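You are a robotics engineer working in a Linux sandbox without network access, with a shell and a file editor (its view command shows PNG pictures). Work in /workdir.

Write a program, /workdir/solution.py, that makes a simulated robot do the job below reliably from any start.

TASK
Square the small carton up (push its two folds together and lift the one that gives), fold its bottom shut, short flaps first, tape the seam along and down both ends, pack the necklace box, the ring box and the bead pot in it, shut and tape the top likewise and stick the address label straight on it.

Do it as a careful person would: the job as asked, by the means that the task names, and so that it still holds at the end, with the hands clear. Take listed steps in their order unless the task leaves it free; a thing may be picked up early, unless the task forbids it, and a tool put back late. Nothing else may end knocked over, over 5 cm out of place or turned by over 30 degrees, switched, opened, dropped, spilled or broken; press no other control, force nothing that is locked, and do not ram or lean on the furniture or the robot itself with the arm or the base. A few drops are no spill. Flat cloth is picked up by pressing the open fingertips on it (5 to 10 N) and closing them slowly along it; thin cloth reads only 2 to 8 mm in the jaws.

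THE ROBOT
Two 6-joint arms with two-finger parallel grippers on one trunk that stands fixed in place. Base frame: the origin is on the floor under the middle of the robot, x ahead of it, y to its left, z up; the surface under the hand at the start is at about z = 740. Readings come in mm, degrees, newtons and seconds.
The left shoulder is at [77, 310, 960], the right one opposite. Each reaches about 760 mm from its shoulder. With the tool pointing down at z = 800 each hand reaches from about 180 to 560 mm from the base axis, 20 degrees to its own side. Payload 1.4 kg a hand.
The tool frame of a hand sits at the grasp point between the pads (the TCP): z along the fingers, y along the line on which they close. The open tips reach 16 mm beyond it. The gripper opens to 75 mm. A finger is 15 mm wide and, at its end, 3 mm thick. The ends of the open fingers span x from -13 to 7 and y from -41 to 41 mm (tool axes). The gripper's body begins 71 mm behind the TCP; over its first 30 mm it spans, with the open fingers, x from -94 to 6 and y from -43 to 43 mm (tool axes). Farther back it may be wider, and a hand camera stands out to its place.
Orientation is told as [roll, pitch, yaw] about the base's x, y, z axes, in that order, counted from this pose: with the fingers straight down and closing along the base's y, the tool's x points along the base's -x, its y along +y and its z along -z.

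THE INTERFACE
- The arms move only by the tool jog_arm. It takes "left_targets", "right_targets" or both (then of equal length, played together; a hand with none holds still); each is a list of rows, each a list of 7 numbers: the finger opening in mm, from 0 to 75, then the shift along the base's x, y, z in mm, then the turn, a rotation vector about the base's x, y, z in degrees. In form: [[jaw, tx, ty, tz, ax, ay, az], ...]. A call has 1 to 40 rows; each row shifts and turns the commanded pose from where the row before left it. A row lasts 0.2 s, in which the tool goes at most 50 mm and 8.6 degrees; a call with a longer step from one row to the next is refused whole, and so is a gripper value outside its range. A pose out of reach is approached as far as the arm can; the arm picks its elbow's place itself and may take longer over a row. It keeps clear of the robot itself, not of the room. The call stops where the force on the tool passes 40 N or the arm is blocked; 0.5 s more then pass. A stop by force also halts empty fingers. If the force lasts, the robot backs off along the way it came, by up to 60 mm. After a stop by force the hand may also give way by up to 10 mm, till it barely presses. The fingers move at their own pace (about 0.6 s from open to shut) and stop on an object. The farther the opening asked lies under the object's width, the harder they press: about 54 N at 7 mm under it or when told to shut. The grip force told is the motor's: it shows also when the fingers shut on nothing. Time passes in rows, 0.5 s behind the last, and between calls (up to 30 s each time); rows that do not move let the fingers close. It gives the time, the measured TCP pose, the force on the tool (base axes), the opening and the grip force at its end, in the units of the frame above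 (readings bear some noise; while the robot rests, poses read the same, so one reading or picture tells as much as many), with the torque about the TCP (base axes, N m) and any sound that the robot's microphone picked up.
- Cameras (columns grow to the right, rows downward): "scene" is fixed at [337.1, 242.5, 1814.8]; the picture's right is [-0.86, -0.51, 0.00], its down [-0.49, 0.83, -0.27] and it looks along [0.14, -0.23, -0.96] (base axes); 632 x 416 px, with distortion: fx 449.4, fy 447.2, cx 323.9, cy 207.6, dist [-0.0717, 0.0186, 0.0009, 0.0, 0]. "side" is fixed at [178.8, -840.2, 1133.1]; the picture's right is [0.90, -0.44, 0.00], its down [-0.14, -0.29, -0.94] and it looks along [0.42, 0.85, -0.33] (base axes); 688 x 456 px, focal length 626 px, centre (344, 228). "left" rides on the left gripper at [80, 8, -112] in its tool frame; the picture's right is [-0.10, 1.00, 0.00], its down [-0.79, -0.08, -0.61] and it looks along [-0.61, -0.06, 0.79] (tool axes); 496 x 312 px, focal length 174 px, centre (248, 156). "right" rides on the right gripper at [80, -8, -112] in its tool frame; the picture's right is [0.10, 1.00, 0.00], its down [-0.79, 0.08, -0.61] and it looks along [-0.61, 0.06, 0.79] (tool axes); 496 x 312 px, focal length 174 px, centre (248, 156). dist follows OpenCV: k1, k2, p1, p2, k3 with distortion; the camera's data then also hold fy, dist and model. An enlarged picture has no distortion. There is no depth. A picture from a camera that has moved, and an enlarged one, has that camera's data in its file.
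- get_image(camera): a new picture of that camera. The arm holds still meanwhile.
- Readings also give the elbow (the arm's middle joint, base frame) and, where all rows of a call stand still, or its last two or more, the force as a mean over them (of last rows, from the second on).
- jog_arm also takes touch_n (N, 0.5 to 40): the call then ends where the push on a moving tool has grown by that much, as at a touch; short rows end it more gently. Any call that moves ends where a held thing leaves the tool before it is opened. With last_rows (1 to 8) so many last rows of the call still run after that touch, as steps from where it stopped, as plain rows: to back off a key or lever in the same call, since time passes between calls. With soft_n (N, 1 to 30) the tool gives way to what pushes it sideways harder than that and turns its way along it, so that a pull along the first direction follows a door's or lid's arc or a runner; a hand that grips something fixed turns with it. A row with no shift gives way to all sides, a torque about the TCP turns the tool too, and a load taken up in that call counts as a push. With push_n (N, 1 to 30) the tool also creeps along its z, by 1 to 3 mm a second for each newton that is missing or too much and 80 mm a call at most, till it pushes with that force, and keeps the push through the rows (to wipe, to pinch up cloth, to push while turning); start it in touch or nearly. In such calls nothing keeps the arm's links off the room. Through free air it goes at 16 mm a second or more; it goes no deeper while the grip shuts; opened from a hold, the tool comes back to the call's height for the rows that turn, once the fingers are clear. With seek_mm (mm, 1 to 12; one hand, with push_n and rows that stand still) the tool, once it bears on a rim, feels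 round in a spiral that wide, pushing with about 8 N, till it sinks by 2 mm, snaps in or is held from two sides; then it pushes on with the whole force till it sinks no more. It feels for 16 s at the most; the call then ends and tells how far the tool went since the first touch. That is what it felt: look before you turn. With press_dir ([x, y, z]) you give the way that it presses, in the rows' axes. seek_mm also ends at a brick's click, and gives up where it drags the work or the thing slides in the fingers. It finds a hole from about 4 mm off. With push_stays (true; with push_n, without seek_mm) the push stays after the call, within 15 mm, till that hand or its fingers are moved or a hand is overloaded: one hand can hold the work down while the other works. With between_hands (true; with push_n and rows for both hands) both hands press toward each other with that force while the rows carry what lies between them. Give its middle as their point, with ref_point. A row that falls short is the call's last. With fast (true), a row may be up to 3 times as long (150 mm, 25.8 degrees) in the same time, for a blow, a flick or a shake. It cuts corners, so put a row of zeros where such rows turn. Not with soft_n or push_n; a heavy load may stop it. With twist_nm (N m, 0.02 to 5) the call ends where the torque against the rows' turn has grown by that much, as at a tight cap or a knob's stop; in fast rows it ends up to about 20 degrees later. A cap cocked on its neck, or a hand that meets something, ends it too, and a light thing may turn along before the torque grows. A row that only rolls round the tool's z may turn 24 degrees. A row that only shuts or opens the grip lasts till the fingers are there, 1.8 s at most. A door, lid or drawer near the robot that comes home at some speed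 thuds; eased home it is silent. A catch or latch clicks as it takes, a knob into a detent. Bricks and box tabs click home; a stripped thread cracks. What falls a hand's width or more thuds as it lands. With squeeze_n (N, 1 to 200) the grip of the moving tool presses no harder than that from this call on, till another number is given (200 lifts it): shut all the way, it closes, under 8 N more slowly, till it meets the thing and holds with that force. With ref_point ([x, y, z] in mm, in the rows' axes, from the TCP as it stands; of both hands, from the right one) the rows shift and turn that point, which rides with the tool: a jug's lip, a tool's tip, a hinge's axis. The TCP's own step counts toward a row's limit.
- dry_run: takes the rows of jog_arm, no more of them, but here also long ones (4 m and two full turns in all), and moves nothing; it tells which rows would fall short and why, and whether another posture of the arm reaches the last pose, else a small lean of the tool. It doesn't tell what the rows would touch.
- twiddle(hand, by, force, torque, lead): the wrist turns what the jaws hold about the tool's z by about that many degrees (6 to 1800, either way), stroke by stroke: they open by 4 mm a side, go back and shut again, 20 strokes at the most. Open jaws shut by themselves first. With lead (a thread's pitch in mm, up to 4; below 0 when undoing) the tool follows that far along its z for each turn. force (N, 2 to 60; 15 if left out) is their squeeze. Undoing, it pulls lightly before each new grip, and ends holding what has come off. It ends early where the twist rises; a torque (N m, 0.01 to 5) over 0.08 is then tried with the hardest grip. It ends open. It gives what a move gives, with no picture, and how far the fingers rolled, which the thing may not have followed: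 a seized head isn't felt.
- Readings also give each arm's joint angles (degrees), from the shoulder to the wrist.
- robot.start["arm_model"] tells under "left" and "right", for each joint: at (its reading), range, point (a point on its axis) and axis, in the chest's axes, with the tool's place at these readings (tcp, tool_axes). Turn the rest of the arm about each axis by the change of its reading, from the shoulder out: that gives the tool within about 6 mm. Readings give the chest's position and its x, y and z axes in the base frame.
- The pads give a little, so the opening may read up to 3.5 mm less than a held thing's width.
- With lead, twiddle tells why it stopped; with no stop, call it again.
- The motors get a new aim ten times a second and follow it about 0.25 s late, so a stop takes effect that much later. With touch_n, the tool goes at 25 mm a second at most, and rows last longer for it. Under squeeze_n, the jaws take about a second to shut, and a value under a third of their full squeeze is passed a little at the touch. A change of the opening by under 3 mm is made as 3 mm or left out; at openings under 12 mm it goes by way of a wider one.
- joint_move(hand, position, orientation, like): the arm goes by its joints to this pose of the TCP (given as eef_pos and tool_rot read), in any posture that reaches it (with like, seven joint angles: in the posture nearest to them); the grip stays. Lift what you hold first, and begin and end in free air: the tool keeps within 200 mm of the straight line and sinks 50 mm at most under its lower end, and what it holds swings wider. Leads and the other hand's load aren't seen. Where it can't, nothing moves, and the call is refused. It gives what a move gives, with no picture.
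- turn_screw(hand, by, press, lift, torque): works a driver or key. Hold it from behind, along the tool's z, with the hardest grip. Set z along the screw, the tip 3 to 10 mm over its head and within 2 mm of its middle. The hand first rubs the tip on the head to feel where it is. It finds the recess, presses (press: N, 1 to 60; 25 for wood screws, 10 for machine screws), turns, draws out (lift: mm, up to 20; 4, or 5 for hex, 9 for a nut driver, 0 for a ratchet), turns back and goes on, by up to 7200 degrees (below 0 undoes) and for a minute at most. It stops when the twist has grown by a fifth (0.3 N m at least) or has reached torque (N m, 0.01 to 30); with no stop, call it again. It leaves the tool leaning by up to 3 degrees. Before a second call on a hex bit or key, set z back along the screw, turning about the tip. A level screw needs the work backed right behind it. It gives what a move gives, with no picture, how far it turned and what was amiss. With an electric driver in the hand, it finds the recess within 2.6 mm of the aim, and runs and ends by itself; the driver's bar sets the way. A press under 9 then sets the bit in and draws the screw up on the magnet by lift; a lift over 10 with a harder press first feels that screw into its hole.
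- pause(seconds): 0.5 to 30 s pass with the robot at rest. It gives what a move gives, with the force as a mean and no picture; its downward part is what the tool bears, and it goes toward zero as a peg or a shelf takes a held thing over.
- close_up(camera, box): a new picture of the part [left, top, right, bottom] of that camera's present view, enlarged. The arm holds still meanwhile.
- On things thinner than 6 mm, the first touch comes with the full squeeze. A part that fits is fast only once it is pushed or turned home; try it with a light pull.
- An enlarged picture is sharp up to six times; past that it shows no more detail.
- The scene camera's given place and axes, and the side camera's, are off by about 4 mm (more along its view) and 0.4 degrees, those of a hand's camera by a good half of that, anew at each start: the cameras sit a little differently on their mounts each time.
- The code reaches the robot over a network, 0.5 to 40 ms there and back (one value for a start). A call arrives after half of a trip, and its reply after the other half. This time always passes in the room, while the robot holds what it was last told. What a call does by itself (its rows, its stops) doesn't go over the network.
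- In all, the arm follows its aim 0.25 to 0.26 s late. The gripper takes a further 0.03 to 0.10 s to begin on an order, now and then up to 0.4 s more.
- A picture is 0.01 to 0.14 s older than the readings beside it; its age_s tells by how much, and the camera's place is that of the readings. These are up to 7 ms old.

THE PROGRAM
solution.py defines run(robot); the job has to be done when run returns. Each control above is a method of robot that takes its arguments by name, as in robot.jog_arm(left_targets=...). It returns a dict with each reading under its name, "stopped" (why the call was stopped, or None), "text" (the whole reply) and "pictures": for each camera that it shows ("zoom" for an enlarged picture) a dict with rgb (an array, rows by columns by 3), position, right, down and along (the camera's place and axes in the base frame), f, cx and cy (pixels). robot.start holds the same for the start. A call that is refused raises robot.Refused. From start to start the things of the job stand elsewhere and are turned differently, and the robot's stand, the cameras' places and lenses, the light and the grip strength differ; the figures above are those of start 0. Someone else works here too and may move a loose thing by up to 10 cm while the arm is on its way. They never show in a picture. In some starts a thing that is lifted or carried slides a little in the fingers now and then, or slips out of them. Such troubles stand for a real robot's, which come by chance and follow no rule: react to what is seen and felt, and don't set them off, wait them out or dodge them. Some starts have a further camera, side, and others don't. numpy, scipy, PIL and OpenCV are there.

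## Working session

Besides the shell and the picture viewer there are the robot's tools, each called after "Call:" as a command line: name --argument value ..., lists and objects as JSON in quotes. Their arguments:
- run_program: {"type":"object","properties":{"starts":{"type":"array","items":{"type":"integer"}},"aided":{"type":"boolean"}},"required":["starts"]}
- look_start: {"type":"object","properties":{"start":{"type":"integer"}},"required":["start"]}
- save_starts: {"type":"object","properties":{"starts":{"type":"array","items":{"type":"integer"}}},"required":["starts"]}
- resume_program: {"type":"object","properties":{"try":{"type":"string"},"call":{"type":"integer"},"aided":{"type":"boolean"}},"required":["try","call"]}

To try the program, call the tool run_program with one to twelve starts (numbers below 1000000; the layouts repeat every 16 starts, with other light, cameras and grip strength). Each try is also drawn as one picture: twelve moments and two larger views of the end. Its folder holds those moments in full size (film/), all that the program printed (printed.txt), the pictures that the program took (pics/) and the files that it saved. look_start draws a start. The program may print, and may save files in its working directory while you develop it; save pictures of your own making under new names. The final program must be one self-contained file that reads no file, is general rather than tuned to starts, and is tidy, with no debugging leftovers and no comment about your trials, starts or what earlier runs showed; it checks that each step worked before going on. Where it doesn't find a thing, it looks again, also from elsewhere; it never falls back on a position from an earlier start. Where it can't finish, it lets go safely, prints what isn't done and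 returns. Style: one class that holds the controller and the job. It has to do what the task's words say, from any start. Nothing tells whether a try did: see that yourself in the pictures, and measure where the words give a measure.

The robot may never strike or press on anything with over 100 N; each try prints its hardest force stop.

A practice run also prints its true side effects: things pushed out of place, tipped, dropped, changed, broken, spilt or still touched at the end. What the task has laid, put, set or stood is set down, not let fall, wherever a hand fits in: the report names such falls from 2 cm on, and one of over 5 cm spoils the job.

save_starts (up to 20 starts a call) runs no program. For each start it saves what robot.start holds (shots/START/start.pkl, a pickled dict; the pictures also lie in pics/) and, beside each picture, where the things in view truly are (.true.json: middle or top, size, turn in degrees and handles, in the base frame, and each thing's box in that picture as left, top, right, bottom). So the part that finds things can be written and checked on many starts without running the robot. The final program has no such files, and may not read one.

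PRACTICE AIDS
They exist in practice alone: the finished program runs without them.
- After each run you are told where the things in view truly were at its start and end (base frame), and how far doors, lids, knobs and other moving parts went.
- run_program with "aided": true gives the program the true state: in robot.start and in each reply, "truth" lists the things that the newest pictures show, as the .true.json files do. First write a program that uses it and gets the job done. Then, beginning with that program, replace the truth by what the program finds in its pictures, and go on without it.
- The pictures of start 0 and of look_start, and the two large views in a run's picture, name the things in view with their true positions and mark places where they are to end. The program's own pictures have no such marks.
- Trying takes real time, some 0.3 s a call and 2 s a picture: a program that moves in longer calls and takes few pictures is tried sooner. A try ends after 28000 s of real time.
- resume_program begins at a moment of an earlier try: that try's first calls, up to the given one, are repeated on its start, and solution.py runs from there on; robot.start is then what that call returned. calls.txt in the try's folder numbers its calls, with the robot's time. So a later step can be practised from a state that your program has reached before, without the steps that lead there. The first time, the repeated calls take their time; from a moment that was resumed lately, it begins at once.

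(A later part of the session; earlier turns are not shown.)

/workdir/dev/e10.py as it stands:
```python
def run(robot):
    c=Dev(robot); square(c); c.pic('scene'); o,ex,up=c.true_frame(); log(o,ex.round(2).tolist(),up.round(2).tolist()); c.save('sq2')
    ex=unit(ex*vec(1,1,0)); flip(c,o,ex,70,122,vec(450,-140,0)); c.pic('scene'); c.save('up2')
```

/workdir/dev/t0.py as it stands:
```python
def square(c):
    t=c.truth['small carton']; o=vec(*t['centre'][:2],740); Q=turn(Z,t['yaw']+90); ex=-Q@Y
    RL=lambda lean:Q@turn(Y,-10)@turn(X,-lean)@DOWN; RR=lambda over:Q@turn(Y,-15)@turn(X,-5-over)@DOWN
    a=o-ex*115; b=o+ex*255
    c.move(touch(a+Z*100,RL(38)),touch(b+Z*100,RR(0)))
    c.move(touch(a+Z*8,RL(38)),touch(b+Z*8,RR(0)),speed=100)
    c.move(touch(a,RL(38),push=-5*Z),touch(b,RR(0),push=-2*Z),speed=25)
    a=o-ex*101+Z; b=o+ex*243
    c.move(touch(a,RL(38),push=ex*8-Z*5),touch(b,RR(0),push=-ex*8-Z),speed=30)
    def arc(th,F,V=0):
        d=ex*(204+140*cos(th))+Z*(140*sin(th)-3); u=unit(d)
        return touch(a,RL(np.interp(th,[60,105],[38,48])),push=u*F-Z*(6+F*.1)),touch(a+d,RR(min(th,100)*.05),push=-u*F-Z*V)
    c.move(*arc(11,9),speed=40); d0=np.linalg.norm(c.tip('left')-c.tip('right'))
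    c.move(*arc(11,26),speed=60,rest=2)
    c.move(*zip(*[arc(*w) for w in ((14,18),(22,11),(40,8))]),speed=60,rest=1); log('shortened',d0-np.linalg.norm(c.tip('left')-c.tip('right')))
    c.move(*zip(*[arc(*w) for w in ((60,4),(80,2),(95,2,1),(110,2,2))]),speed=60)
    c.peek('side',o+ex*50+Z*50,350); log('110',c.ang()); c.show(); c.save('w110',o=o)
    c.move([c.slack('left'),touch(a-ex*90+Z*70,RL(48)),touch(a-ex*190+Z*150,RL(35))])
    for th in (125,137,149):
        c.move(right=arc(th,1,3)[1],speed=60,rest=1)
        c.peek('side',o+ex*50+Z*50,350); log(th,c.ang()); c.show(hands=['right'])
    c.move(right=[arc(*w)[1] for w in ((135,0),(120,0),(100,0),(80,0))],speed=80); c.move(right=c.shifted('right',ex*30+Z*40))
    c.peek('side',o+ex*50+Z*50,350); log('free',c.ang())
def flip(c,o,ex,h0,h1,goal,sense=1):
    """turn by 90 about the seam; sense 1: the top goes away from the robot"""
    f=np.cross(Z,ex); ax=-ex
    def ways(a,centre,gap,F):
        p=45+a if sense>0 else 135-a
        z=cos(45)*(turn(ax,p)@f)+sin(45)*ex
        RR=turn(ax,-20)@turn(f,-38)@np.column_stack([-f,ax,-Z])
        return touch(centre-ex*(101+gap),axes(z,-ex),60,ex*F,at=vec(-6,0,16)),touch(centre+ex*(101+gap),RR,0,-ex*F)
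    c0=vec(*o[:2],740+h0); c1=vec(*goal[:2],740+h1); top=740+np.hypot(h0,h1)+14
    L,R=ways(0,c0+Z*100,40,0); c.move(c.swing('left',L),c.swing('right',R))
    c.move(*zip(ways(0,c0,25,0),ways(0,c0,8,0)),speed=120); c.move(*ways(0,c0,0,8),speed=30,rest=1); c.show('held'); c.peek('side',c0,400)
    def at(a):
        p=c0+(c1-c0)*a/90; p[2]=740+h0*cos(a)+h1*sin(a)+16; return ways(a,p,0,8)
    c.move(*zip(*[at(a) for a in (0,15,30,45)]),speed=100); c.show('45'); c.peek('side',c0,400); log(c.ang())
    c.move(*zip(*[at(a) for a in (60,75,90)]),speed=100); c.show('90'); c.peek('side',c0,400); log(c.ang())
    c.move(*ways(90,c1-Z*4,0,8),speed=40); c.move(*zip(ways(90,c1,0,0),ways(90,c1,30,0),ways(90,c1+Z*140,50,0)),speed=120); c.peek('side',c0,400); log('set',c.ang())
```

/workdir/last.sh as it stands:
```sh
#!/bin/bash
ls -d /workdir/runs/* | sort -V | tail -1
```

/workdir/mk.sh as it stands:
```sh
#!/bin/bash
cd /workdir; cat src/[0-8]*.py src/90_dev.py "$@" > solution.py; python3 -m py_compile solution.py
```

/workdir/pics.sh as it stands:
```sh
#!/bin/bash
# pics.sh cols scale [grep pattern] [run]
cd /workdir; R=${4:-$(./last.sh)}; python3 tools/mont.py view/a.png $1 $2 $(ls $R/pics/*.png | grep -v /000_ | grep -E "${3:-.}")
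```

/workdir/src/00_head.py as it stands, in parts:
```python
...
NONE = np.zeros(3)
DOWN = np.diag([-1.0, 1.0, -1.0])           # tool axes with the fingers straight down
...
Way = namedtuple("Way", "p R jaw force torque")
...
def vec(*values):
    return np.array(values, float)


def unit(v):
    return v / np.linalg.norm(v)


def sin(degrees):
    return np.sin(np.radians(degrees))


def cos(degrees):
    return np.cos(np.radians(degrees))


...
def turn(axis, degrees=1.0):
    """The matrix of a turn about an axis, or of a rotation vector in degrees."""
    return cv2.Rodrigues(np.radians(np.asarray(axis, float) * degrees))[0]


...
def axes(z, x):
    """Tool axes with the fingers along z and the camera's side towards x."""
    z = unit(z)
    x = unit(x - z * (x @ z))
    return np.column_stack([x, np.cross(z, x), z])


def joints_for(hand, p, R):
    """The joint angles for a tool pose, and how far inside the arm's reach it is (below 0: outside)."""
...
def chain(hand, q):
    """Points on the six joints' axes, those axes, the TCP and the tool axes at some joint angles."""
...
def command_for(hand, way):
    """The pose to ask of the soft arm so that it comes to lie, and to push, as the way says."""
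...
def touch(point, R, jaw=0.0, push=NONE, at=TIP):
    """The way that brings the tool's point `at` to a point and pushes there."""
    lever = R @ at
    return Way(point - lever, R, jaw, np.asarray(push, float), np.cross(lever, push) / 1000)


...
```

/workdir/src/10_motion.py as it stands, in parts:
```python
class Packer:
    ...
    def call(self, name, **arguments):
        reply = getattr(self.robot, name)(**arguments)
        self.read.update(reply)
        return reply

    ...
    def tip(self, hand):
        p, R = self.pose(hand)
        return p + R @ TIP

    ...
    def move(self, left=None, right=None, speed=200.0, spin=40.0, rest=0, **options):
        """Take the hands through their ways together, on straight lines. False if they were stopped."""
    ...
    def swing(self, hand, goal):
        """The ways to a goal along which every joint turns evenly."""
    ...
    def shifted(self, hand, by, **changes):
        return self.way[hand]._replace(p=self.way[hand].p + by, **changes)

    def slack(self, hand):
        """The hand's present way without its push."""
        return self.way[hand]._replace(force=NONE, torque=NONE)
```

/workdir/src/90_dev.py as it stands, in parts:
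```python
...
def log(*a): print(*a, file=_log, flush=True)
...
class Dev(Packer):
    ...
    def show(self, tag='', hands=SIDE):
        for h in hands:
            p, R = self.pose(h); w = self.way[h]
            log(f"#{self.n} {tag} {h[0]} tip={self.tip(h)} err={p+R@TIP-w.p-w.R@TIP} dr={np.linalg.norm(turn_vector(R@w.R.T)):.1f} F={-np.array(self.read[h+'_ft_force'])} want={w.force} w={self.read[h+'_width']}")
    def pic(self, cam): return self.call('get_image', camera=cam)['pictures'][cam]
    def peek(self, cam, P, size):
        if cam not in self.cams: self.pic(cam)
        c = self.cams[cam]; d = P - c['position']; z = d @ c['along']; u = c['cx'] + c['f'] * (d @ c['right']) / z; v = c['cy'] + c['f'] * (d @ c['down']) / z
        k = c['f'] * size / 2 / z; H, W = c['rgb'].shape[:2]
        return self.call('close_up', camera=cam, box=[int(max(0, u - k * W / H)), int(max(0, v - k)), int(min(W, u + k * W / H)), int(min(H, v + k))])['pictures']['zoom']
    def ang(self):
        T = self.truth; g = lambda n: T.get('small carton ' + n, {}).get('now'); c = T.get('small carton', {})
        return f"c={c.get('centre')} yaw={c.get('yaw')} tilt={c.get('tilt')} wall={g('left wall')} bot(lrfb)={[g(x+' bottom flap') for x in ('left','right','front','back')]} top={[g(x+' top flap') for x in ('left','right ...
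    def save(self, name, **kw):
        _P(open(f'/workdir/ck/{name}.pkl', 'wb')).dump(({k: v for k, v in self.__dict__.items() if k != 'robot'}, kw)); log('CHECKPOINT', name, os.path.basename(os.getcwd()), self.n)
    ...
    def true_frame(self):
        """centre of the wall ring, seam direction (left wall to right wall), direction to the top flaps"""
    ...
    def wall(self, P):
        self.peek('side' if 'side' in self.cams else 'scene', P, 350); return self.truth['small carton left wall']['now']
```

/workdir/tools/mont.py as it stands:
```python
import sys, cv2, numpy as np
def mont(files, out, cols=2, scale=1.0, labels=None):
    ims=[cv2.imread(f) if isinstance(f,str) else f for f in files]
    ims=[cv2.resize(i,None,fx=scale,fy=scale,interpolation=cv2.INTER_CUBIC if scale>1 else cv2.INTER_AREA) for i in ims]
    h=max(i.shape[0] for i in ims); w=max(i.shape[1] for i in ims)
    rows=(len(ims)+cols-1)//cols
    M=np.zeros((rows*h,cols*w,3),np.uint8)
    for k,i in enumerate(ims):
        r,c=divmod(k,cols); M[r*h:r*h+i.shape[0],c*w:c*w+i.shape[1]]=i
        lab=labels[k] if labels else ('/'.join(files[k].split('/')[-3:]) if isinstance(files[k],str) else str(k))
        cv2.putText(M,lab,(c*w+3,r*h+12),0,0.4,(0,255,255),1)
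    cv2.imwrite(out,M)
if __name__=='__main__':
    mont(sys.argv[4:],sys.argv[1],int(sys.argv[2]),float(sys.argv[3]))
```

View /workdir/view/a.png

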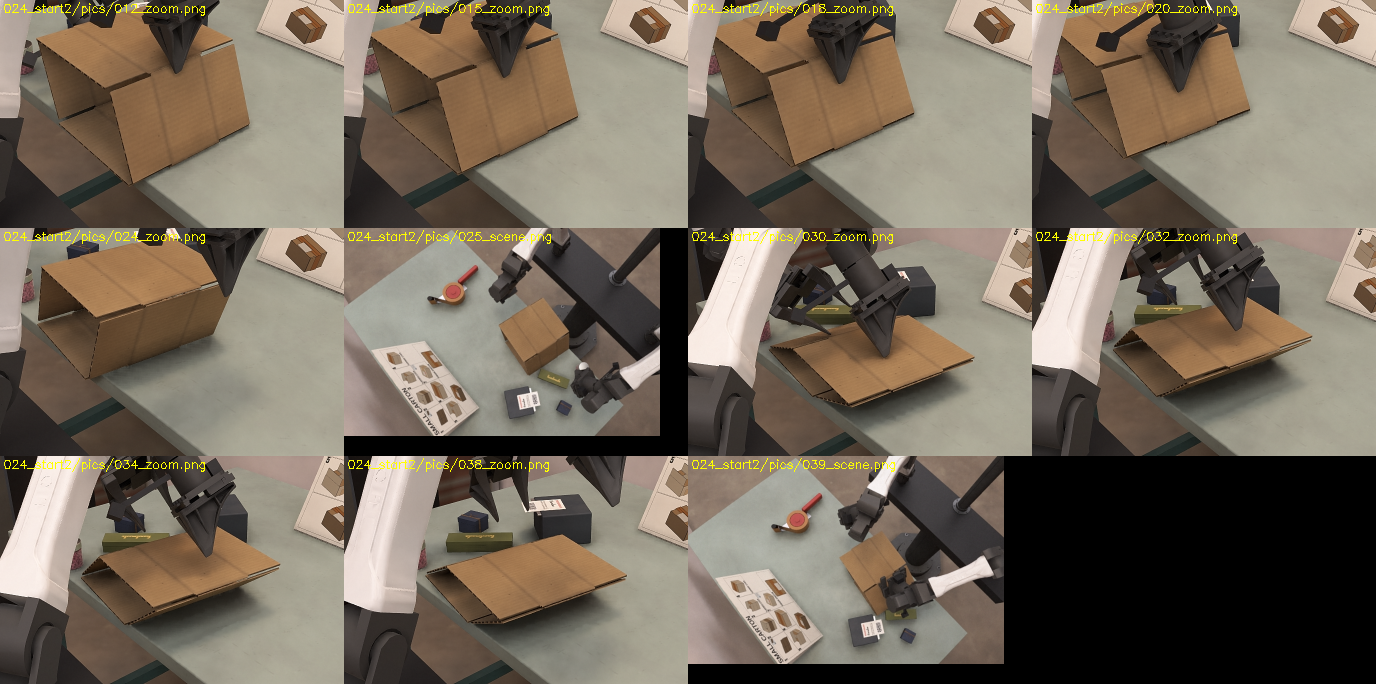

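```bash
cd /workdir && cat > dev/e12.py <<'E'
def run(robot):
    c=Dev(robot)
    def probe(tag,RL,RR,off=NONE,jl=0,jr=0,y0=-120,x0=430):
        b=vec(x0,y0,900); a=b+Y*200+off
        c.move(c.swing('left',touch(a,RL,jl)),c.swing('right',touch(b,RR,jr)))
        r=c.call('dry_run',left_targets=[[jl,0,-5,0,0,0,0]]*40)
        m=re.search(r'row (\d+)',r['text']); log(tag,'gap',m and 200-5*int(m.group(1)),r['text'][:170].replace('\n',' | '))
    P=turn(Y,-15)
    for l,r in ((0,0),(20,20),(35,0),(35,35),(50,0),(50,35)):
        probe((l,r),P@turn(X,-l)@DOWN,P@turn(X,r)@DOWN)
    probe('35,35 open',P@turn(X,-35)@DOWN,P@turn(X,35)@DOWN,jl=75,jr=75)
    probe('35,35 y0',P@turn(X,-35)@DOWN,P@turn(X,35)@DOWN,y0=0,x0=400)
    probe('35,35 y-200',P@turn(X,-35)@DOWN,P@turn(X,35)@DOWN,y0=-200,x0=400)
    probe('cam out',P@turn(X,-45)@turn(Z,-90)@DOWN,P@turn(X,38)@DOWN)
    probe('cam out both',P@turn(X,-45)@turn(Z,-90)@DOWN,P@turn(X,45)@turn(Z,90)@DOWN)
    probe('cam in both',P@turn(X,-45)@turn(Z,60)@DOWN,P@turn(X,45)@turn(Z,-60)@DOWN)
    c.pic('scene')
E
./mk.sh dev/e12.py
```

```text
(no output)
```

Call:
resume_program --try "024_start2" --call 1 --aided false

```text
start 2: the program ran to its end; ended at 34 s after 25 calls; force stops 0; side effects: none; picture: runs/025_start2/film.png
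truly, at the start (base frame, mm): small carton middle [438.0, -122.0, 742.0], turned -90.0 degrees; necklace box middle [497.0, 101.0, 753.0], turned 110.0 degrees; small carton inside top [394.0, -122.0, 813.0], turned -90.0 degrees; ring box middle [560.0, 265.0, 758.0], turned 19.0 degrees; bead pot middle [370.0, 194.0, 767.0], turned -110.0 degrees; address label middle [660.0, 131.0, 815.0], turned -120.0 degrees; small carton left bottom flap middle [356.0, -91.0, 748.0], turned to 0.0 degrees (shut 90.0, open 0.0); small carton front bottom flap middle [352.0, -122.0, 742.0], turned to 0.0 degrees (shut 90.0, open 0.0); small carton left wall middle [439.0, -92.0, 748.0], turned to 2.0 degrees (shut 90.0, open 0.0); small carton back bottom flap middle [351.0, -261.0, 751.0], turned to 0.0 degrees (shut 90.0, open 0.0); small carton right bottom flap middle [355.0, -292.0, 744.0], turned to -0.0 degrees (shut 90.0, open 0.0); small carton back wall middle [437.0, -262.0, 751.0], turned to 178.0 degrees (shut 90.0, open 0.0); small carton left top flap middle [521.0, -93.0, 748.0], turned to 0.0 degrees (shut 90.0, open 0.0); small carton right wall middle [437.0, -293.0, 744.0], turned to 2.0 degrees (shut 90.0, open 0.0); small carton front top flap middle [525.0, -123.0, 742.0], turned to 0.0 degrees (shut 90.0, open 0.0); small carton back top flap middle [524.0, -263.0, 751.0], turned to 0.0 degrees (shut 90.0, open 0.0)
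truly, at the end (base frame, mm): small carton middle [438.0, -122.0, 742.0], turned -90.0 degrees; necklace box middle [497.0, 101.0, 753.0], turned 110.0 degrees; small carton inside top [394.0, -122.0, 813.0], turned -90.0 degrees; ring box middle [560.0, 265.0, 758.0], turned 19.0 degrees; bead pot middle [370.0, 194.0, 767.0], turned -110.0 degrees; address label middle [660.0, 131.0, 815.0], turned -120.0 degrees; small carton left wall middle [439.0, -92.0, 748.0], turned to 2.0 degrees (shut 90.0, open 0.0); small carton left bottom flap middle [356.0, -91.0, 748.0], turned to 0.0 degrees (shut 90.0, open 0.0); small carton front bottom flap middle [352.0, -122.0, 742.0], turned to 0.0 degrees (shut 90.0, open 0.0); small carton left top flap middle [521.0, -93.0, 748.0], turned to 0.0 degrees (shut 90.0, open 0.0); small carton front top flap middle [525.0, -123.0, 742.0], turned to 0.0 degrees (shut 90.0, open 0.0); small carton back wall middle [437.0, -262.0, 751.0], turned to 178.0 degrees (shut 90.0, open 0.0); small carton back bottom flap middle [351.0, -261.0, 751.0], turned to 0.0 degrees (shut 90.0, open 0.0); small carton back top flap middle [524.0, -263.0, 751.0], turned to 0.0 degrees (shut 90.0, open 0.0); small carton right wall middle [437.0, -293.0, 744.0], turned to 2.0 degrees (shut 90.0, open 0.0); small carton right bottom flap middle [355.0, -292.0, 744.0], turned to -0.0 degrees (shut 90.0, open 0.0)
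truly, parts that move: small carton left bottom flap turns from 90 (shut) to 0 (open) degrees: 0 at the start, 0 to 0 on the way, 0 at the end; small carton front bottom flap turns from 90 (shut) to 0 (open) degrees: 0 at the start, 0 to 0 on the way, 0 at the end; small carton left wall turns from 90 (shut) to 0 (open) degrees: 2 at the start, 2 to 2 on the way, 2 at the end; small carton back bottom flap turns from 90 (shut) to 0 (open) degrees: 0 at the start, 0 to 0 on the way, 0 at the end; small carton right bottom flap turns from 90 (shut) to 0 (open) degrees: -0 at the start, -0 to -0 on the way, -0 at the end; small carton back wall turns from 90 (shut) to 0 (open) degrees: 178 at the start, 178 to 178 on the way, 178 at the end; small carton left top flap turns from 90 (shut) to 0 (open) degrees: 0 at the start, 0 to 0 on the way, 0 at the end; small carton right wall turns from 90 (shut) to 0 (open) degrees: 2 at the start, 2 to 2 on the way, 2 at the end
```

```bash
cd /workdir && cut -c1-260 $(./last.sh)/log.txt
```

```text
(0, 0) gap 135 left hand would fall short: row 13, 14, 15, 16, 17, 18, 19, 20, 21, 22, 23, 24, 25, 26, 27, 28, 29, 30, 31, 32, 33, 34, 35, 36, 37, 38, 39, 40 (row 13: the arm would meet
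(20, 20) gap 0 left hand would fall short: row 40 (row 40: the arm would meet the other arm; short by 4.0 mm and 0.0 degrees; no clear posture reaches the last pose from here; it does w
(35, 0) gap 20 left hand would fall short: row 36, 37, 38, 39, 40 (row 36: the arm would meet the other arm; short by 5.0 mm and 0.0 degrees; no clear posture reaches the last pose from
(35, 35) gap None every row is in reach
(50, 0) gap None every row is in reach
(50, 35) gap None every row is in reach
35,35 open gap None every row is in reach
35,35 y0 gap None every row is in reach
35,35 y-200 gap None every row is in reach
cam out gap None every row is in reach
cam out both gap None every row is in reach
cam in both gap None every row is in reach
```

```bash
cd /workdir && grep -n "^25\b\|^ *25 \|#25" runs/024_start2/calls.txt | cut -c1-300 | head; cat > tools/guard.py <<'E'
exec(open('/workdir/src/00_head.py').read())
np.set_printoptions(precision=0,suppress=True,linewidth=150)
def segs(h,w):
    q,s=joints_for(h,w.p,w.R); P,_,p,R=chain(h,q)
    return [('upper',P[1],P[2]),('fore',P[2],P[3]),('link',P[3],P[4]),('hand',P[4],P[4]+R@vec(44,0,80)),('fing',P[4]+R@vec(44,0,80),p)],q
def dist(a,b):
    t=np.linspace(0,1,30)[:,None]; A=a[1]+(a[2]-a[1])*t; B=b[1]+(b[2]-b[1])*t
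    return np.linalg.norm(A[:,None]-B[None],axis=2).min()
def rep(tag,L,R):
    (a,qa),(b,qb)=segs('left',L),segs('right',R)
    d=sorted((round(dist(x,y)),x[0],y[0]) for x in a for y in b); print(tag,qa,qb,d[:9])
P=turn(Y,-15); b=vec(430,-120,900)
for l,r,g in ((0,0,135),(20,20,0),(35,0,20)): rep((l,r),touch(b+Y*g,P@turn(X,-l)@DOWN),touch(b,P@turn(X,r)@DOWN))
ex=unit(vec(-.15,-.98,0)); f=np.cross(Z,ex); ax=-ex
z=cos(45)*(turn(ax,90)@f)+sin(45)*ex; RR=turn(ax,-20)@turn(f,-38)@np.column_stack([-f,ax,-Z])
print(z.round(2).tolist(),RR[:,2].round(2).tolist())
L=touch(vec(446,-99,895)-ex*101,axes(z,-ex),60,ex*8,at=vec(-6,0,16)); R=touch(vec(446,-99,895)+ex*101,RR,0,-ex*8)
rep('flip',L,R); rep('cmd',Way(*command_for('left',L),0,0,0),Way(*command_for('right',R),0,0,0))
E
python3 tools/guard.py
```

```text
25:25 41.3 s jog_arm
(0, 0) [38. 42. 61. 65. 99. 37.] [26. 27. 85. 55. 97. 25.] [(135, 'fing', 'fing'), (135, 'fing', 'hand'), (135, 'hand', 'fing'), (135, 'hand', 'hand'), (135, 'hand', 'link'), (135, 'link', 'hand'), (135, 'link', 'link'), (151, 'fore', 'link'), (151, 'link', 'fore')]
(20, 20) [44. 53. 44. 58. 86. 42.] [18. 21. 96. 42. 75. 18.] [(11, 'fing', 'fing'), (66, 'fing', 'hand'), (66, 'hand', 'fing'), (70, 'hand', 'hand'), (119, 'hand', 'link'), (119, 'link', 'hand'), (125, 'link', 'link'), (131, 'fing', 'link'), (131, 'link', 'fing')]
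(35, 0) [38. 39. 75. 32. 71. 39.] [26. 27. 85. 55. 97. 25.] [(29, 'fing', 'fing'), (75, 'fing', 'hand'), (79, 'hand', 'fing'), (81, 'hand', 'hand'), (123, 'hand', 'link'), (126, 'link', 'hand'), (129, 'link', 'link'), (134, 'fing', 'link'), (140, 'link', 'fing')]
[-0.11, -0.7, -0.71] [0.17, -0.65, -0.74]
flip [ 25.  41.  72.  51.  47. -67.] [ 29.  44.  68.  81. 131.  50.] [(168, 'fing', 'hand'), (171, 'fing', 'fing'), (176, 'fing', 'link'), (183, 'hand', 'hand'), (183, 'hand', 'link'), (188, 'link', 'fore'), (188, 'link', 'link'), (189, 'fore', 'fore'), (189, 'fore', 'link')]
cmd [ 28.  40.  72.  48.  41. -67.] [ 31.  43.  67.  75. 125.  51.] [(101, 'fing', 'fing'), (101, 'fing', 'hand'), (134, 'fing', 'link'), (139, 'hand', 'hand'), (139, 'hand', 'link'), (153, 'link', 'hand'), (153, 'link', 'link'), (156, 'hand', 'fing'), (156, 'link', 'fore')]
```

```bash
cd /workdir && python3 - <<'E'
s=open('dev/t0.py').read()
a=s.index("    c.move(*zip(*[arc(*w) for w in ((60,4)"); b=s.index('def flip')
s=s[:a]+'''    c.move(*zip(*[arc(*w) for w in ((60,4),(80,2),(100,2,1))]),speed=60)
    c.peek('side',o+ex*50+Z*50,350); log('100',c.ang()); c.show()
    top=lambda th,V,h=0:touch(o+ex*(35+140*cos(th))+Z*(7+140*sin(th)+h),RL(28),push=-Z*V)
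    c.move([c.slack('left'),touch(a-ex*70+Z*50,RL(48)),touch(a-ex*70+Z*180,RL(35)),top(100,0,35),top(100,0,8)],speed=150)
    c.move(top(100,5),speed=25,rest=1); c.peek('side',o+ex*50+Z*50,350); log('top',c.ang()); c.show()
    c.move(top(112,6),[touch(c.tip('right')+ex*30+Z*10,RR(0)),touch(c.tip('right')+ex*100+Z*40,RR(0))],speed=80)
    for th in (125,137,147):
        c.move(top(th,4),speed=60,rest=1)
        c.peek('side',o+ex*50+Z*50,350); log(th,c.ang()); c.show(hands=['left'])
    c.move([top(*w) for w in ((135,2),(120,1),(105,0,3),(100,0,40))],speed=80)
    c.peek('side',o+ex*50+Z*50,350); log('free',c.ang())
'''+s[b:].replace("turn(f,-38)","turn(f,38)")
open('dev/t0.py','w').write(s)
E
python3 - <<'E'
exec(open('/workdir/src/00_head.py').read())
ex=vec(0,-1,0); f=np.cross(Z,ex); ax=-ex
print((turn(ax,-20)@turn(f,38)@np.column_stack([-f,ax,-Z])).round(2))
E
./mk.sh dev/t0.py dev/e10.py
```

```text
[[-0.94 -0.21  0.27]
 [ 0.    0.79  0.62]
 [-0.34  0.58 -0.74]]
```

Call:
run_program --starts '[2]' --aided true

```text
start 2: the program ran to its end; ended at 51 s after 34 calls; force stops 0; side effects: none; picture: runs/026_start2/film.png
truly, at the start (base frame, mm): small carton middle [438.0, -122.0, 742.0], turned -90.0 degrees; necklace box middle [497.0, 101.0, 753.0], turned 110.0 degrees; small carton inside top [394.0, -122.0, 813.0], turned -90.0 degrees; ring box middle [560.0, 265.0, 758.0], turned 19.0 degrees; bead pot middle [370.0, 194.0, 767.0], turned -110.0 degrees; address label middle [660.0, 131.0, 815.0], turned -120.0 degrees; small carton left bottom flap middle [356.0, -91.0, 748.0], turned to 0.0 degrees (shut 90.0, open 0.0); small carton front bottom flap middle [352.0, -122.0, 742.0], turned to 0.0 degrees (shut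 90.0, open 0.0); small carton left wall middle [439.0, -92.0, 748.0], turned to 2.0 degrees (shut 90.0, open 0.0); small carton back bottom flap middle [351.0, -261.0, 751.0], turned to 0.0 degrees (shut 90.0, open 0.0); small carton right bottom flap middle [355.0, -292.0, 744.0], turned to -0.0 degrees (shut 90.0, open 0.0); small carton back wall middle [437.0, -262.0, 751.0], turned to 178.0 degrees (shut 90.0, open 0.0); small carton left top flap middle [521.0, -93.0, 748.0], turned to 0.0 degrees (shut 90.0, open 0.0); small carton right wall middle [437.0, -293.0, 744.0], turned to 2.0 degrees (shut 90.0, open 0.0); small carton front top flap middle [525.0, -123.0, 742.0], turned to 0.0 degrees (shut 90.0, open 0.0); small carton back top flap middle [524.0, -263.0, 751.0], turned to 0.0 degrees (shut 90.0, open 0.0)
truly, at the end (base frame, mm): small carton middle [461.0, 2.0, 742.0], turned -102.0 degrees; necklace box middle [508.0, 155.0, 753.0], turned 130.0 degrees; small carton inside top [418.0, 11.0, 813.0], turned -102.0 degrees; ring box middle [560.0, 265.0, 758.0], turned 19.0 degrees; bead pot middle [370.0, 194.0, 767.0], turned -110.0 degrees; address label middle [660.0, 131.0, 815.0], turned -120.0 degrees; small carton left wall middle [469.0, 39.0, 776.0], turned to 26.0 degrees (shut 90.0, open 0.0); small carton left top flap middle [550.0, 22.0, 776.0], turned to -0.0 degrees (shut 90.0, open 0.0); small carton back wall middle [435.0, -121.0, 807.0], turned to 154.0 degrees (shut 90.0, open 0.0); small carton front top flap middle [546.0, -16.0, 742.0], turned to 0.1 degrees (shut 90.0, open 0.0); small carton left bottom flap middle [388.0, 56.0, 776.0], turned to 0.0 degrees (shut 90.0, open 0.0); small carton back top flap middle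 [519.0, -139.0, 807.0], turned to -0.0 degrees (shut 90.0, open 0.0); small carton front bottom flap middle [377.0, 20.0, 742.0], turned to 0.1 degrees (shut 90.0, open 0.0); small carton back bottom flap middle [351.0, -103.0, 807.0], turned to 0.0 degrees (shut 90.0, open 0.0); small carton right wall middle [427.0, -158.0, 773.0], turned to 26.0 degrees (shut 90.0, open 0.0); small carton right top flap middle [508.0, -175.0, 773.0], turned to -0.0 degrees (shut 90.0, open 0.0)
truly, parts that move: small carton left bottom flap turns from 90 (shut) to 0 (open) degrees: 0 at the start, 0 to 0 on the way, 0 at the end; small carton front bottom flap turns from 90 (shut) to 0 (open) degrees: 0 at the start, 0 to 0.1 on the way, 0.1 at the end; small carton left wall turns from 90 (shut) to 0 (open) degrees: 2 at the start, 2 to 102 on the way, 26 at the end; small carton back bottom flap turns from 90 (shut) to 0 (open) degrees: 0 at the start, 0 to 0 on the way, 0 at the end; small carton right bottom flap turns from 90 (shut) to 0 (open) degrees: -0 at the start, -0 to -0 on the way, -0 at the end; small carton back wall turns from 90 (shut) to 0 (open) degrees: 178 at the start, 78 to 178 on the way, 154 at the end; small carton left top flap turns from 90 (shut) to 0 (open) degrees: 0 at the start, 0 to 0 on the way, -0 at the end; small carton right wall turns from 90 (shut) to 0 (open) degrees: 2 at the start, 2 to 102 on the way, 26 at the end
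```

```bash
cd /workdir && cut -c1-200 $(./last.sh)/log.txt; ./pics.sh 4 0.5
```

```text
shortened 19.72054219693888
100 c=[439.0, -124.0, 743.0] yaw=-91.0 tilt=1 wall=102.0 bot(lrfb)=[0.0, -0.0, 0.1, 0.0] top=[-0.0, -0.0, 0.0, -0.0]
#9  l tip=[430.5 -20.9 744.6] err=[-7.5  0.1  3.6] dr=1.8 F=[ 0.5 -1.8 -5.8] want=[ 0.  -1.6 -5. ] w=0.0
#9  r tip=[ 436.3 -201.6  872.7] err=[-1.7 -0.9 -3.2] dr=0.3 F=[ 2.7  1.5 -1.1] want=[ 0.   1.6 -2.2] w=0.0
   !#10 left hand out of reach, approached as far as the arm can: row 16 (row 16: the arm would meet the other arm; short by 4.0 mm and 0.0 degrees)
   !#11 left hand out of reach, approached as far as the arm can: row 1 (row 1: the arm would meet the other arm; short by 5.0 mm and 0.0 degrees)
top c=[447.0, -45.0, 742.0] yaw=-95.0 tilt=0 wall=65.4 bot(lrfb)=[0.0, -0.0, 0.1, 0.0] top=[-0.0, -0.0, 0.0, -0.0]
#12  l tip=[ 438.4 -129.9  924.1] err=[0.4 2.7 6.7] dr=0.7 F=[ 0.7 -0.8 -0. ] want=[ 0.   0.  -0.4] w=0.0
#12  r tip=[ 436.  -201.1  872.8] err=[-2.  -0.4 -3. ] dr=0.5 F=[ 0.8  1.1 -0.4] want=[ 0.   1.6 -2.2] w=0.0
   !#13 left hand out of reach, approached as far as the arm can: row 1 (row 1: the arm would meet the other arm; short by 14.0 mm and 1.0 degrees)
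125 c=[448.0, -35.0, 742.0] yaw=-96.0 tilt=0 wall=44.4 bot(lrfb)=[0.0, -0.0, 0.1, 0.0] top=[-0.0, -0.0, 0.0, -0.0]
#15  l tip=[427.6 -68.8 852.8] err=[-10.4   7.9  -8.9] dr=3.5 F=[-0.4  1.1 -0.4] want=[ 0.  0. -4.] w=0.0
137 c=[450.0, -26.0, 742.0] yaw=-98.0 tilt=0 wall=39.3 bot(lrfb)=[0.0, -0.0, 0.1, 0.0] top=[-0.0, -0.0, 0.0, -0.0]
#17  l tip=[429.2 -51.  841. ] err=[-8.8  3.6 -1.5] dr=2.3 F=[-1.7  0.7 -0.9] want=[ 0.  0. -4.] w=0.0
147 c=[451.0, -16.0, 742.0] yaw=-100.0 tilt=0 wall=30.7 bot(lrfb)=[0.0, -0.0, 0.1, 0.0] top=[-0.0, -0.0, 0.1, -0.0]
#19  l tip=[428.3 -38.3 823.5] err=[-9.7  1.3  0.2] dr=1.8 F=[-0.2 -0.   0.1] want=[ 0.  0. -4.] w=0.0
   !#20 left hand out of reach, approached as far as the arm can: row 12 (row 12: the arm would meet the other arm; short by 10.0 mm and 0.0 degrees)
free c=[451.0, -16.0, 742.0] yaw=-100.0 tilt=0 wall=30.7 bot(lrfb)=[0.0, -0.0, 0.1, 0.0] top=[-0.0, -0.0, 0.1, -0.0]
[440.6 -78.7 776.7] [-0.12, -0.95, -0.28] [0.99, -0.14, 0.06]
CHECKPOINT sq2 026_start2 22
#25 held l tip=[437.4 -13.9 834. ] err=[-19.  -39.3  27. ] dr=10.2 F=[ 0.8 -0.8  0.4] want=[-1.  -7.9  0. ] w=59.6
#25 held r tip=[ 424.5 -150.4  824.7] err=[-3.8 28.6 14.7] dr=6.8 F=[ 0.4 -0.1  0.2] want=[1.  7.9 0. ] w=0.0
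#27 45 l tip=[445.1 -45.7 915.4] err=[-13.  -40.8  27.9] dr=10.0 F=[ 4.4 -1.6  0.1] want=[-1.  -7.9  0. ] w=59.6
#27 45 r tip=[ 427.1 -178.2  900.7] err=[-5.9 31.4  9. ] dr=7.1 F=[-0.6 -0.3  1. ] want=[1.  7.9 0. ] w=0.0
c=[457.0, -4.0, 742.0] yaw=-102.0 tilt=0 wall=26.4 bot(lrfb)=[0.0, -0.0, 0.1, 0.0] top=[-0.0, -0.0, 0.1, -0.0]
   IK#29 left [466.1 -14.5 898.1] [ 25.9  75.4  13.8 100.6  38.4 -63.2] -19.6
   IK#29 left [469.1 -24.9 883. ] [ 25.7  81.   13.8 111.6  33.9 -66. ] -42.7
   !#29 left hand out of reach, approached as far as the arm can: row 3 (row 3: joint 4 at its end (1 is at the shoulder); short by 8.0 mm and 2.0 degrees)
#29 90 l tip=[440.2 -55.  895.2] err=[-18.5 -36.7   4.1] dr=8.4 F=[-1.5  1.3  0.4] want=[-1.  -7.9  0. ] w=59.6
#29 90 r tip=[ 429.4 -192.4  907.3] err=[-5.7 30.9 12.2] dr=6.9 F=[ 1.2 -0.9 -0.5] want=[1.  7.9 0. ] w=0.0
c=[457.0, -4.0, 742.0] yaw=-102.0 tilt=0 wall=26.4 bot(lrfb)=[0.0, -0.0, 0.1, 0.0] top=[-0.0, -0.0, 0.1, -0.0]
   IK#31 left [469.1 -24.9 863. ] [ 25.7  82.9  13.8 109.7  33.9 -66. ] -41.3
   IK#32 left [469.1 -24.9 867. ] [ 25.7  82.5  13.8 110.1  33.9 -66. ] -41.6
   IK#32 left [472.8   4.9 867. ] [ 22.8  82.6  13.8 113.6  35.2 -70.5] -39.1
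   IK#32 left [ 475.2   24.7 1007. ] [ 20.9  69.9  13.8 128.6  36.2 -73.3] -54.3
set c=[461.0, 2.0, 742.0] yaw=-102.0 tilt=0 wall=26.0 bot(lrfb)=[0.0, -0.0, 0.1, 0.0] top=[-0.0, -0.0, 0.1, -0.0]
CHECKPOINT up2 026_start2 34
```

View /workdir/view/a.png

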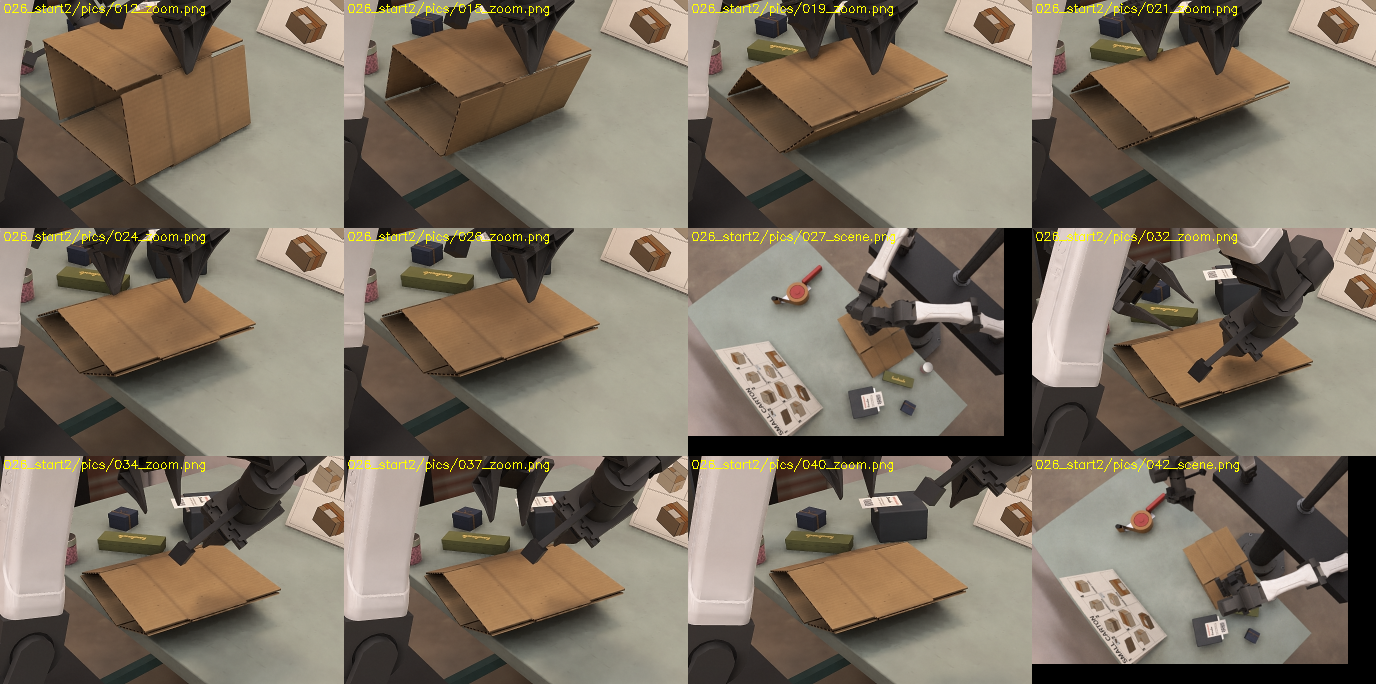

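```bash
cd /workdir && python3 - <<'E'
s=open('dev/t0.py').read()
a=s.index("    c.move(*zip(*[arc(*w) for w in ((60,4)"); b=s.index('def flip')
s=s[:a]+'''    c.move(*zip(*[arc(*w) for w in ((60,4),(75,2),(90,2),(70,1),(50,0),(28,0))]),speed=100)
    RN=Q@turn(Y,-15)@turn(X,35)@DOWN
    def notch(th,H,V,off=NONE): return touch(o+ex*(48+140*cos(th))+Z*(8+140*sin(th))+off,RN,45,-ex*H-Z*V,at=vec(0,22,16))
    c.move(right=[c.shifted('right',ex*30),notch(25,0,0,ex*75+Z*55),notch(25,0,0,ex*8+Z*55)],speed=150); log('rest',c.wall(o))
    c.move(right=notch(27,0,0,ex*8),speed=60)
    c.move(touch(a,RL(38),push=ex*4-Z*6),[notch(*w) for w in ((27,2,0),(45,3,0),(65,3,1),(80,3,3),(92,2,6))],speed=80)
    c.peek('side',o+ex*50+Z*50,350); log('92',c.ang()); c.show()
    c.move([c.slack('left'),touch(a-RL(38)[:,2]*220,RL(38))])
    c.peek('side',o+ex*50+Z*50,350); log('alone',c.ang()); c.true_frame(); log({k[13:]:t['centre'] for k,t in c.truth.items() if k.endswith('wall') or k=='small carton'})
    c.move(right=[notch(*w) for w in ((105,1,6),(120,0,5),(135,0,3))],speed=80)
    for th in (147,):
        c.move(right=notch(th,0,3),speed=60,rest=1)
        c.peek('side',o+ex*50+Z*50,350); log(th,c.ang()); c.show(hands=['right'])
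    c.move(right=[notch(135,0,1),notch(120,0,0),notch(105,0,0,Z*4+ex*5),notch(90,0,0,Z*10+ex*20),notch(90,0,0,Z*50+ex*40)],speed=80)
    c.peek('side',o+ex*50+Z*50,350); log('free',c.ang())
'''+s[b:]
open('dev/t0.py','w').write(s)
E
./mk.sh dev/t0.py dev/e10.py
```

```text
(no output)
```

Call:
run_program --starts '[2]' --aided true

```text
start 2: the program ran to its end; ended at 55 s after 33 calls; force stops 0; side effects: none; picture: runs/027_start2/film.png
truly, at the start (base frame, mm): small carton middle [438.0, -122.0, 742.0], turned -90.0 degrees; necklace box middle [497.0, 101.0, 753.0], turned 110.0 degrees; small carton inside top [394.0, -122.0, 813.0], turned -90.0 degrees; ring box middle [560.0, 265.0, 758.0], turned 19.0 degrees; bead pot middle [370.0, 194.0, 767.0], turned -110.0 degrees; address label middle [660.0, 131.0, 815.0], turned -120.0 degrees; small carton left bottom flap middle [356.0, -91.0, 748.0], turned to 0.0 degrees (shut 90.0, open 0.0); small carton front bottom flap middle [352.0, -122.0, 742.0], turned to 0.0 degrees (shut 90.0, open 0.0); small carton left wall middle [439.0, -92.0, 748.0], turned to 2.0 degrees (shut 90.0, open 0.0); small carton back bottom flap middle [351.0, -261.0, 751.0], turned to 0.0 degrees (shut 90.0, open 0.0); small carton right bottom flap middle [355.0, -292.0, 744.0], turned to -0.0 degrees (shut 90.0, open 0.0); small carton back wall middle [437.0, -262.0, 751.0], turned to 178.0 degrees (shut 90.0, open 0.0); small carton left top flap middle [521.0, -93.0, 748.0], turned to 0.0 degrees (shut 90.0, open 0.0); small carton right wall middle [437.0, -293.0, 744.0], turned to 2.0 degrees (shut 90.0, open 0.0); small carton front top flap middle [525.0, -123.0, 742.0], turned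 to 0.0 degrees (shut 90.0, open 0.0); small carton back top flap middle [524.0, -263.0, 751.0], turned to 0.0 degrees (shut 90.0, open 0.0)
truly, at the end (base frame, mm): small carton middle [441.0, -122.0, 742.0], turned -90.0 degrees; necklace box middle [497.0, 101.0, 753.0], turned 110.0 degrees; small carton inside top [396.0, -122.0, 813.0], turned -90.0 degrees; ring box middle [560.0, 265.0, 758.0], turned 19.0 degrees; bead pot middle [370.0, 194.0, 767.0], turned -110.0 degrees; address label middle [660.0, 131.0, 815.0], turned -120.0 degrees; small carton left top flap middle [523.0, -89.0, 766.0], turned to -0.0 degrees (shut 90.0, open 0.0); small carton left wall middle [441.0, -89.0, 766.0], turned to 17.1 degrees (shut 90.0, open 0.0); small carton front top flap middle [527.0, -123.0, 742.0], turned to 0.0 degrees (shut 90.0, open 0.0); small carton left bottom flap middle [359.0, -88.0, 766.0], turned to -0.0 degrees (shut 90.0, open 0.0); small carton back wall middle [440.0, -256.0, 787.0], turned to 162.9 degrees (shut 90.0, open 0.0); small carton back bottom flap middle [354.0, -255.0, 787.0], turned to -0.0 degrees (shut 90.0, open 0.0); small carton back top flap middle [526.0, -257.0, 787.0], turned to -0.0 degrees (shut 90.0, open 0.0); small carton right wall middle [440.0, -290.0, 763.0], turned to 17.1 degrees (shut 90.0, open 0.0); small carton front bottom flap middle [354.0, -122.0, 742.0], turned to 0.0 degrees (shut 90.0, open 0.0); small carton right bottom flap middle [357.0, -289.0, 762.0], turned to -0.0 degrees (shut 90.0, open 0.0)
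truly, parts that move: small carton left bottom flap turns from 90 (shut) to 0 (open) degrees: 0 at the start, 0 to 0 on the way, -0 at the end; small carton front bottom flap turns from 90 (shut) to 0 (open) degrees: 0 at the start, 0 to 0 on the way, 0 at the end; small carton left wall turns from 90 (shut) to 0 (open) degrees: 2 at the start, 2 to 39 on the way, 17.1 at the end; small carton back bottom flap turns from 90 (shut) to 0 (open) degrees: 0 at the start, 0 to 0 on the way, -0 at the end; small carton right bottom flap turns from 90 (shut) to 0 (open) degrees: -0 at the start, -0 to -0 on the way, -0 at the end; small carton back wall turns from 90 (shut) to 0 (open) degrees: 178 at the start, 141 to 178 on the way, 162.9 at the end; small carton left top flap turns from 90 (shut) to 0 (open) degrees: 0 at the start, 0 to 0 on the way, -0 at the end; small carton right wall turns from 90 (shut) to 0 (open) degrees: 2 at the start, 2 to 39 on the way, 17.1 at the end
```

```bash
cd /workdir && cut -c1-200 $(./last.sh)/log.txt; ./pics.sh 4 0.5
```

```text
shortened 20.044907650351547
rest 31.1
92 c=[441.0, -122.0, 742.0] yaw=-90.0 tilt=0 wall=17.1 bot(lrfb)=[-0.0, -0.0, 0.0, -0.0] top=[-0.0, -0.0, 0.0, -0.0]
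#13  l tip=[433.6 -22.2 744.6] err=[-4.4 -1.2  3.6] dr=1.7 F=[ 0.8 -5.6 -8. ] want=[ 0. -4. -6.] w=0.0
#13  r tip=[ 430.9 -187.7  853.8] err=[-10.3  -4.5 -21.9] dr=4.0 F=[ 1.3 -0.2 -0.4] want=[ 0.  2. -6.] w=44.8
alone c=[441.0, -122.0, 742.0] yaw=-90.0 tilt=0 wall=17.1 bot(lrfb)=[-0.0, -0.0, 0.0, -0.0] top=[-0.0, -0.0, 0.0, -0.0]
{'': [441.0, -122.0, 742.0], 'left wall': [441.0, -89.0, 766.0], 'back wall': [440.0, -256.0, 787.0], 'right wall': [440.0, -290.0, 763.0]}
147 c=[441.0, -122.0, 742.0] yaw=-90.0 tilt=0 wall=17.1 bot(lrfb)=[-0.0, -0.0, 0.0, -0.0] top=[-0.0, -0.0, 0.0, -0.0]
#18  r tip=[434.1 -77.3 801.7] err=[ -7.1  -6.7 -10.4] dr=3.0 F=[ 0.9  0.2 -0.8] want=[ 0.  0. -3.] w=44.8
free c=[441.0, -122.0, 742.0] yaw=-90.0 tilt=0 wall=17.1 bot(lrfb)=[-0.0, -0.0, 0.0, -0.0] top=[-0.0, -0.0, 0.0, -0.0]
[ 439.8 -193.3  760. ] [-0.07, -0.94, -0.32] [0.99, -0.04, -0.1]
CHECKPOINT sq2 027_start2 21
#24 held l tip=[ 432.8 -130.8  837.9] err=[-17.7 -42.3  30.9] dr=10.3 F=[-1.2 -0.2  0.8] want=[-0.6 -8.   0. ] w=59.6
#24 held r tip=[ 421.8 -261.3  818.9] err=[-10.6  32.8   8.9] dr=7.6 F=[-0.   0.8  0.7] want=[0.6 8.  0. ] w=0.0
#26 45 l tip=[ 441.8 -100.2  909.8] err=[-10.9 -38.5  22.3] dr=9.5 F=[ 4.5 -1.3  0.7] want=[-0.6 -8.   0. ] w=59.6
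#26 45 r tip=[ 429.2 -234.4  903.2] err=[-8.3 32.9 11.5] dr=7.9 F=[ 2.5 -0.8 -0.1] want=[0.6 8.  0. ] w=0.0
c=[441.0, -122.0, 742.0] yaw=-90.0 tilt=0 wall=17.1 bot(lrfb)=[-0.0, -0.0, 0.0, -0.0] top=[-0.0, -0.0, 0.0, -0.0]
   IK#28 left [460.4 -32.9 898.1] [ 27.7  75.1  13.8  95.2  37.9 -55.9] -15.2
   IK#28 left [463.6 -24.1 883. ] [ 25.5  80.5  13.8 108.4  32.8 -61.8] -35.4
#28 90 l tip=[426.5 -57.9 834.3] err=[-28.3 -23.1 -40.7] dr=17.6 F=[-3.2  0.8  0.7] want=[-0.6 -8.   0. ] w=59.6
#28 90 r tip=[ 434.9 -209.3  893.9] err=[-7.7 31.5 15.9] dr=7.7 F=[ 0.2  0.4 -0.2] want=[0.6 8.  0. ] w=0.0
c=[441.0, -122.0, 742.0] yaw=-90.0 tilt=0 wall=17.1 bot(lrfb)=[-0.0, -0.0, 0.0, -0.0] top=[-0.0, -0.0, 0.0, -0.0]
   IK#30 left [463.6 -24.1 863. ] [ 25.5  82.5  13.8 106.5  32.8 -61.8] -33.9
   IK#31 left [463.6 -24.1 867. ] [ 25.5  82.1  13.8 106.9  32.8 -61.8] -34.2
   IK#31 left [465.8   5.8 867. ] [ 22.6  82.2  13.8 110.7  34.  -66.5] -31.3
   IK#31 left [ 467.3   25.7 1007. ] [ 20.7  69.2  13.8 126.2  34.9 -69.5] -47.0
set c=[441.0, -122.0, 742.0] yaw=-90.0 tilt=0 wall=17.1 bot(lrfb)=[-0.0, -0.0, 0.0, -0.0] top=[-0.0, -0.0, 0.0, -0.0]
CHECKPOINT up2 027_start2 33
```

View /workdir/view/a.png

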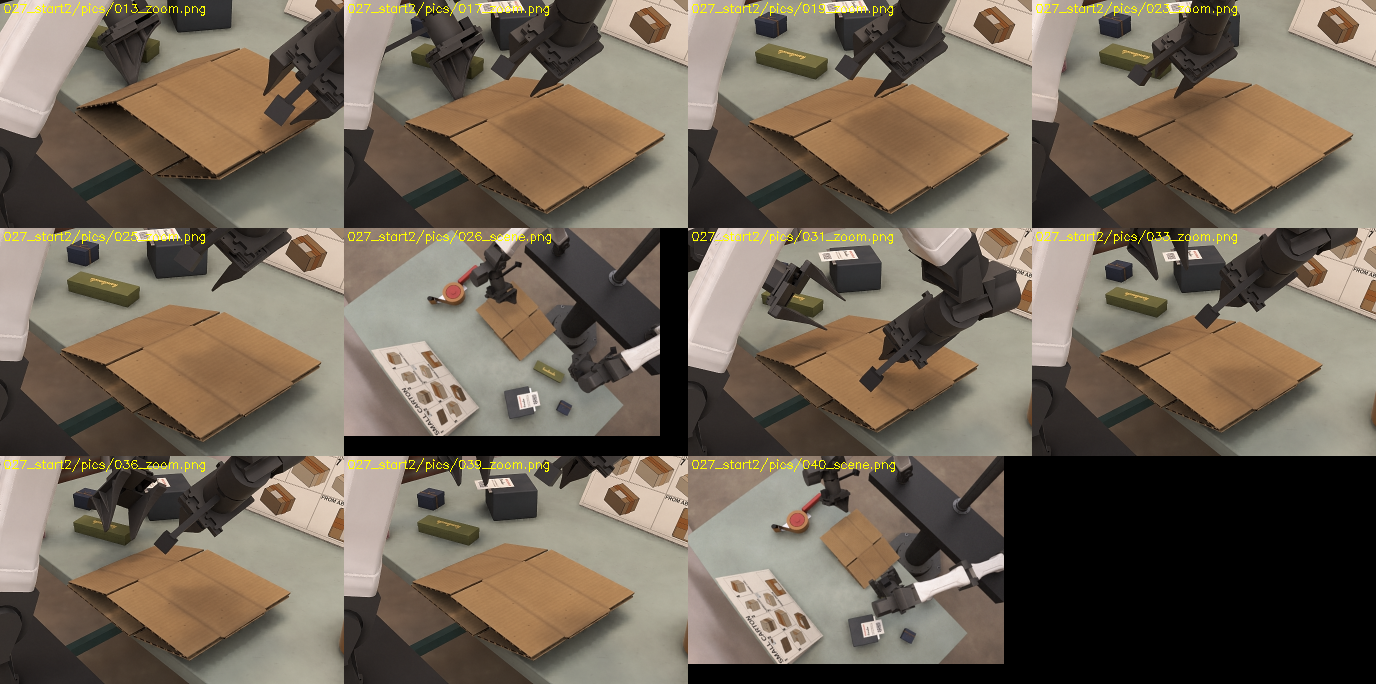

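```bash
cd /workdir && python3 - <<'E'
s=open('dev/t0.py').read()
a=s.index("    c.move(right=[c.shifted('right',ex*30),notch"); b=s.index("    c.peek('side',o+ex*50+Z*50,350); log('92'")
s=s[:a]+'''    B=o+ex*(103+140*cos(33))+Z*(5+140*sin(33)); over=lambda k:touch(B-RN[:,2]*k,RN,70)
    c.move(right=[c.shifted('right',ex*30),over(40)],speed=150); log('rest',c.wall(o))
    c.move(right=over(-20),speed=80)
    c.move(touch(a,RL(38),push=ex*4-Z*6),[notch(*w) for w in ((33,1,0),(45,2,0),(65,2,1),(80,2,3),(92,2,6))],speed=80)
'''+s[b:]
open('dev/t0.py','w').write(s)
open('dev/e10.py','w').write('''def run(robot):
    c=Dev(robot); square(c); c.pic('scene'); o,ex,up=c.true_frame(); log(o,ex.round(2).tolist(),up.round(2).tolist()); c.save('sq2')
''')
E
./mk.sh dev/t0.py dev/e10.py
```

```text
(no output)
```

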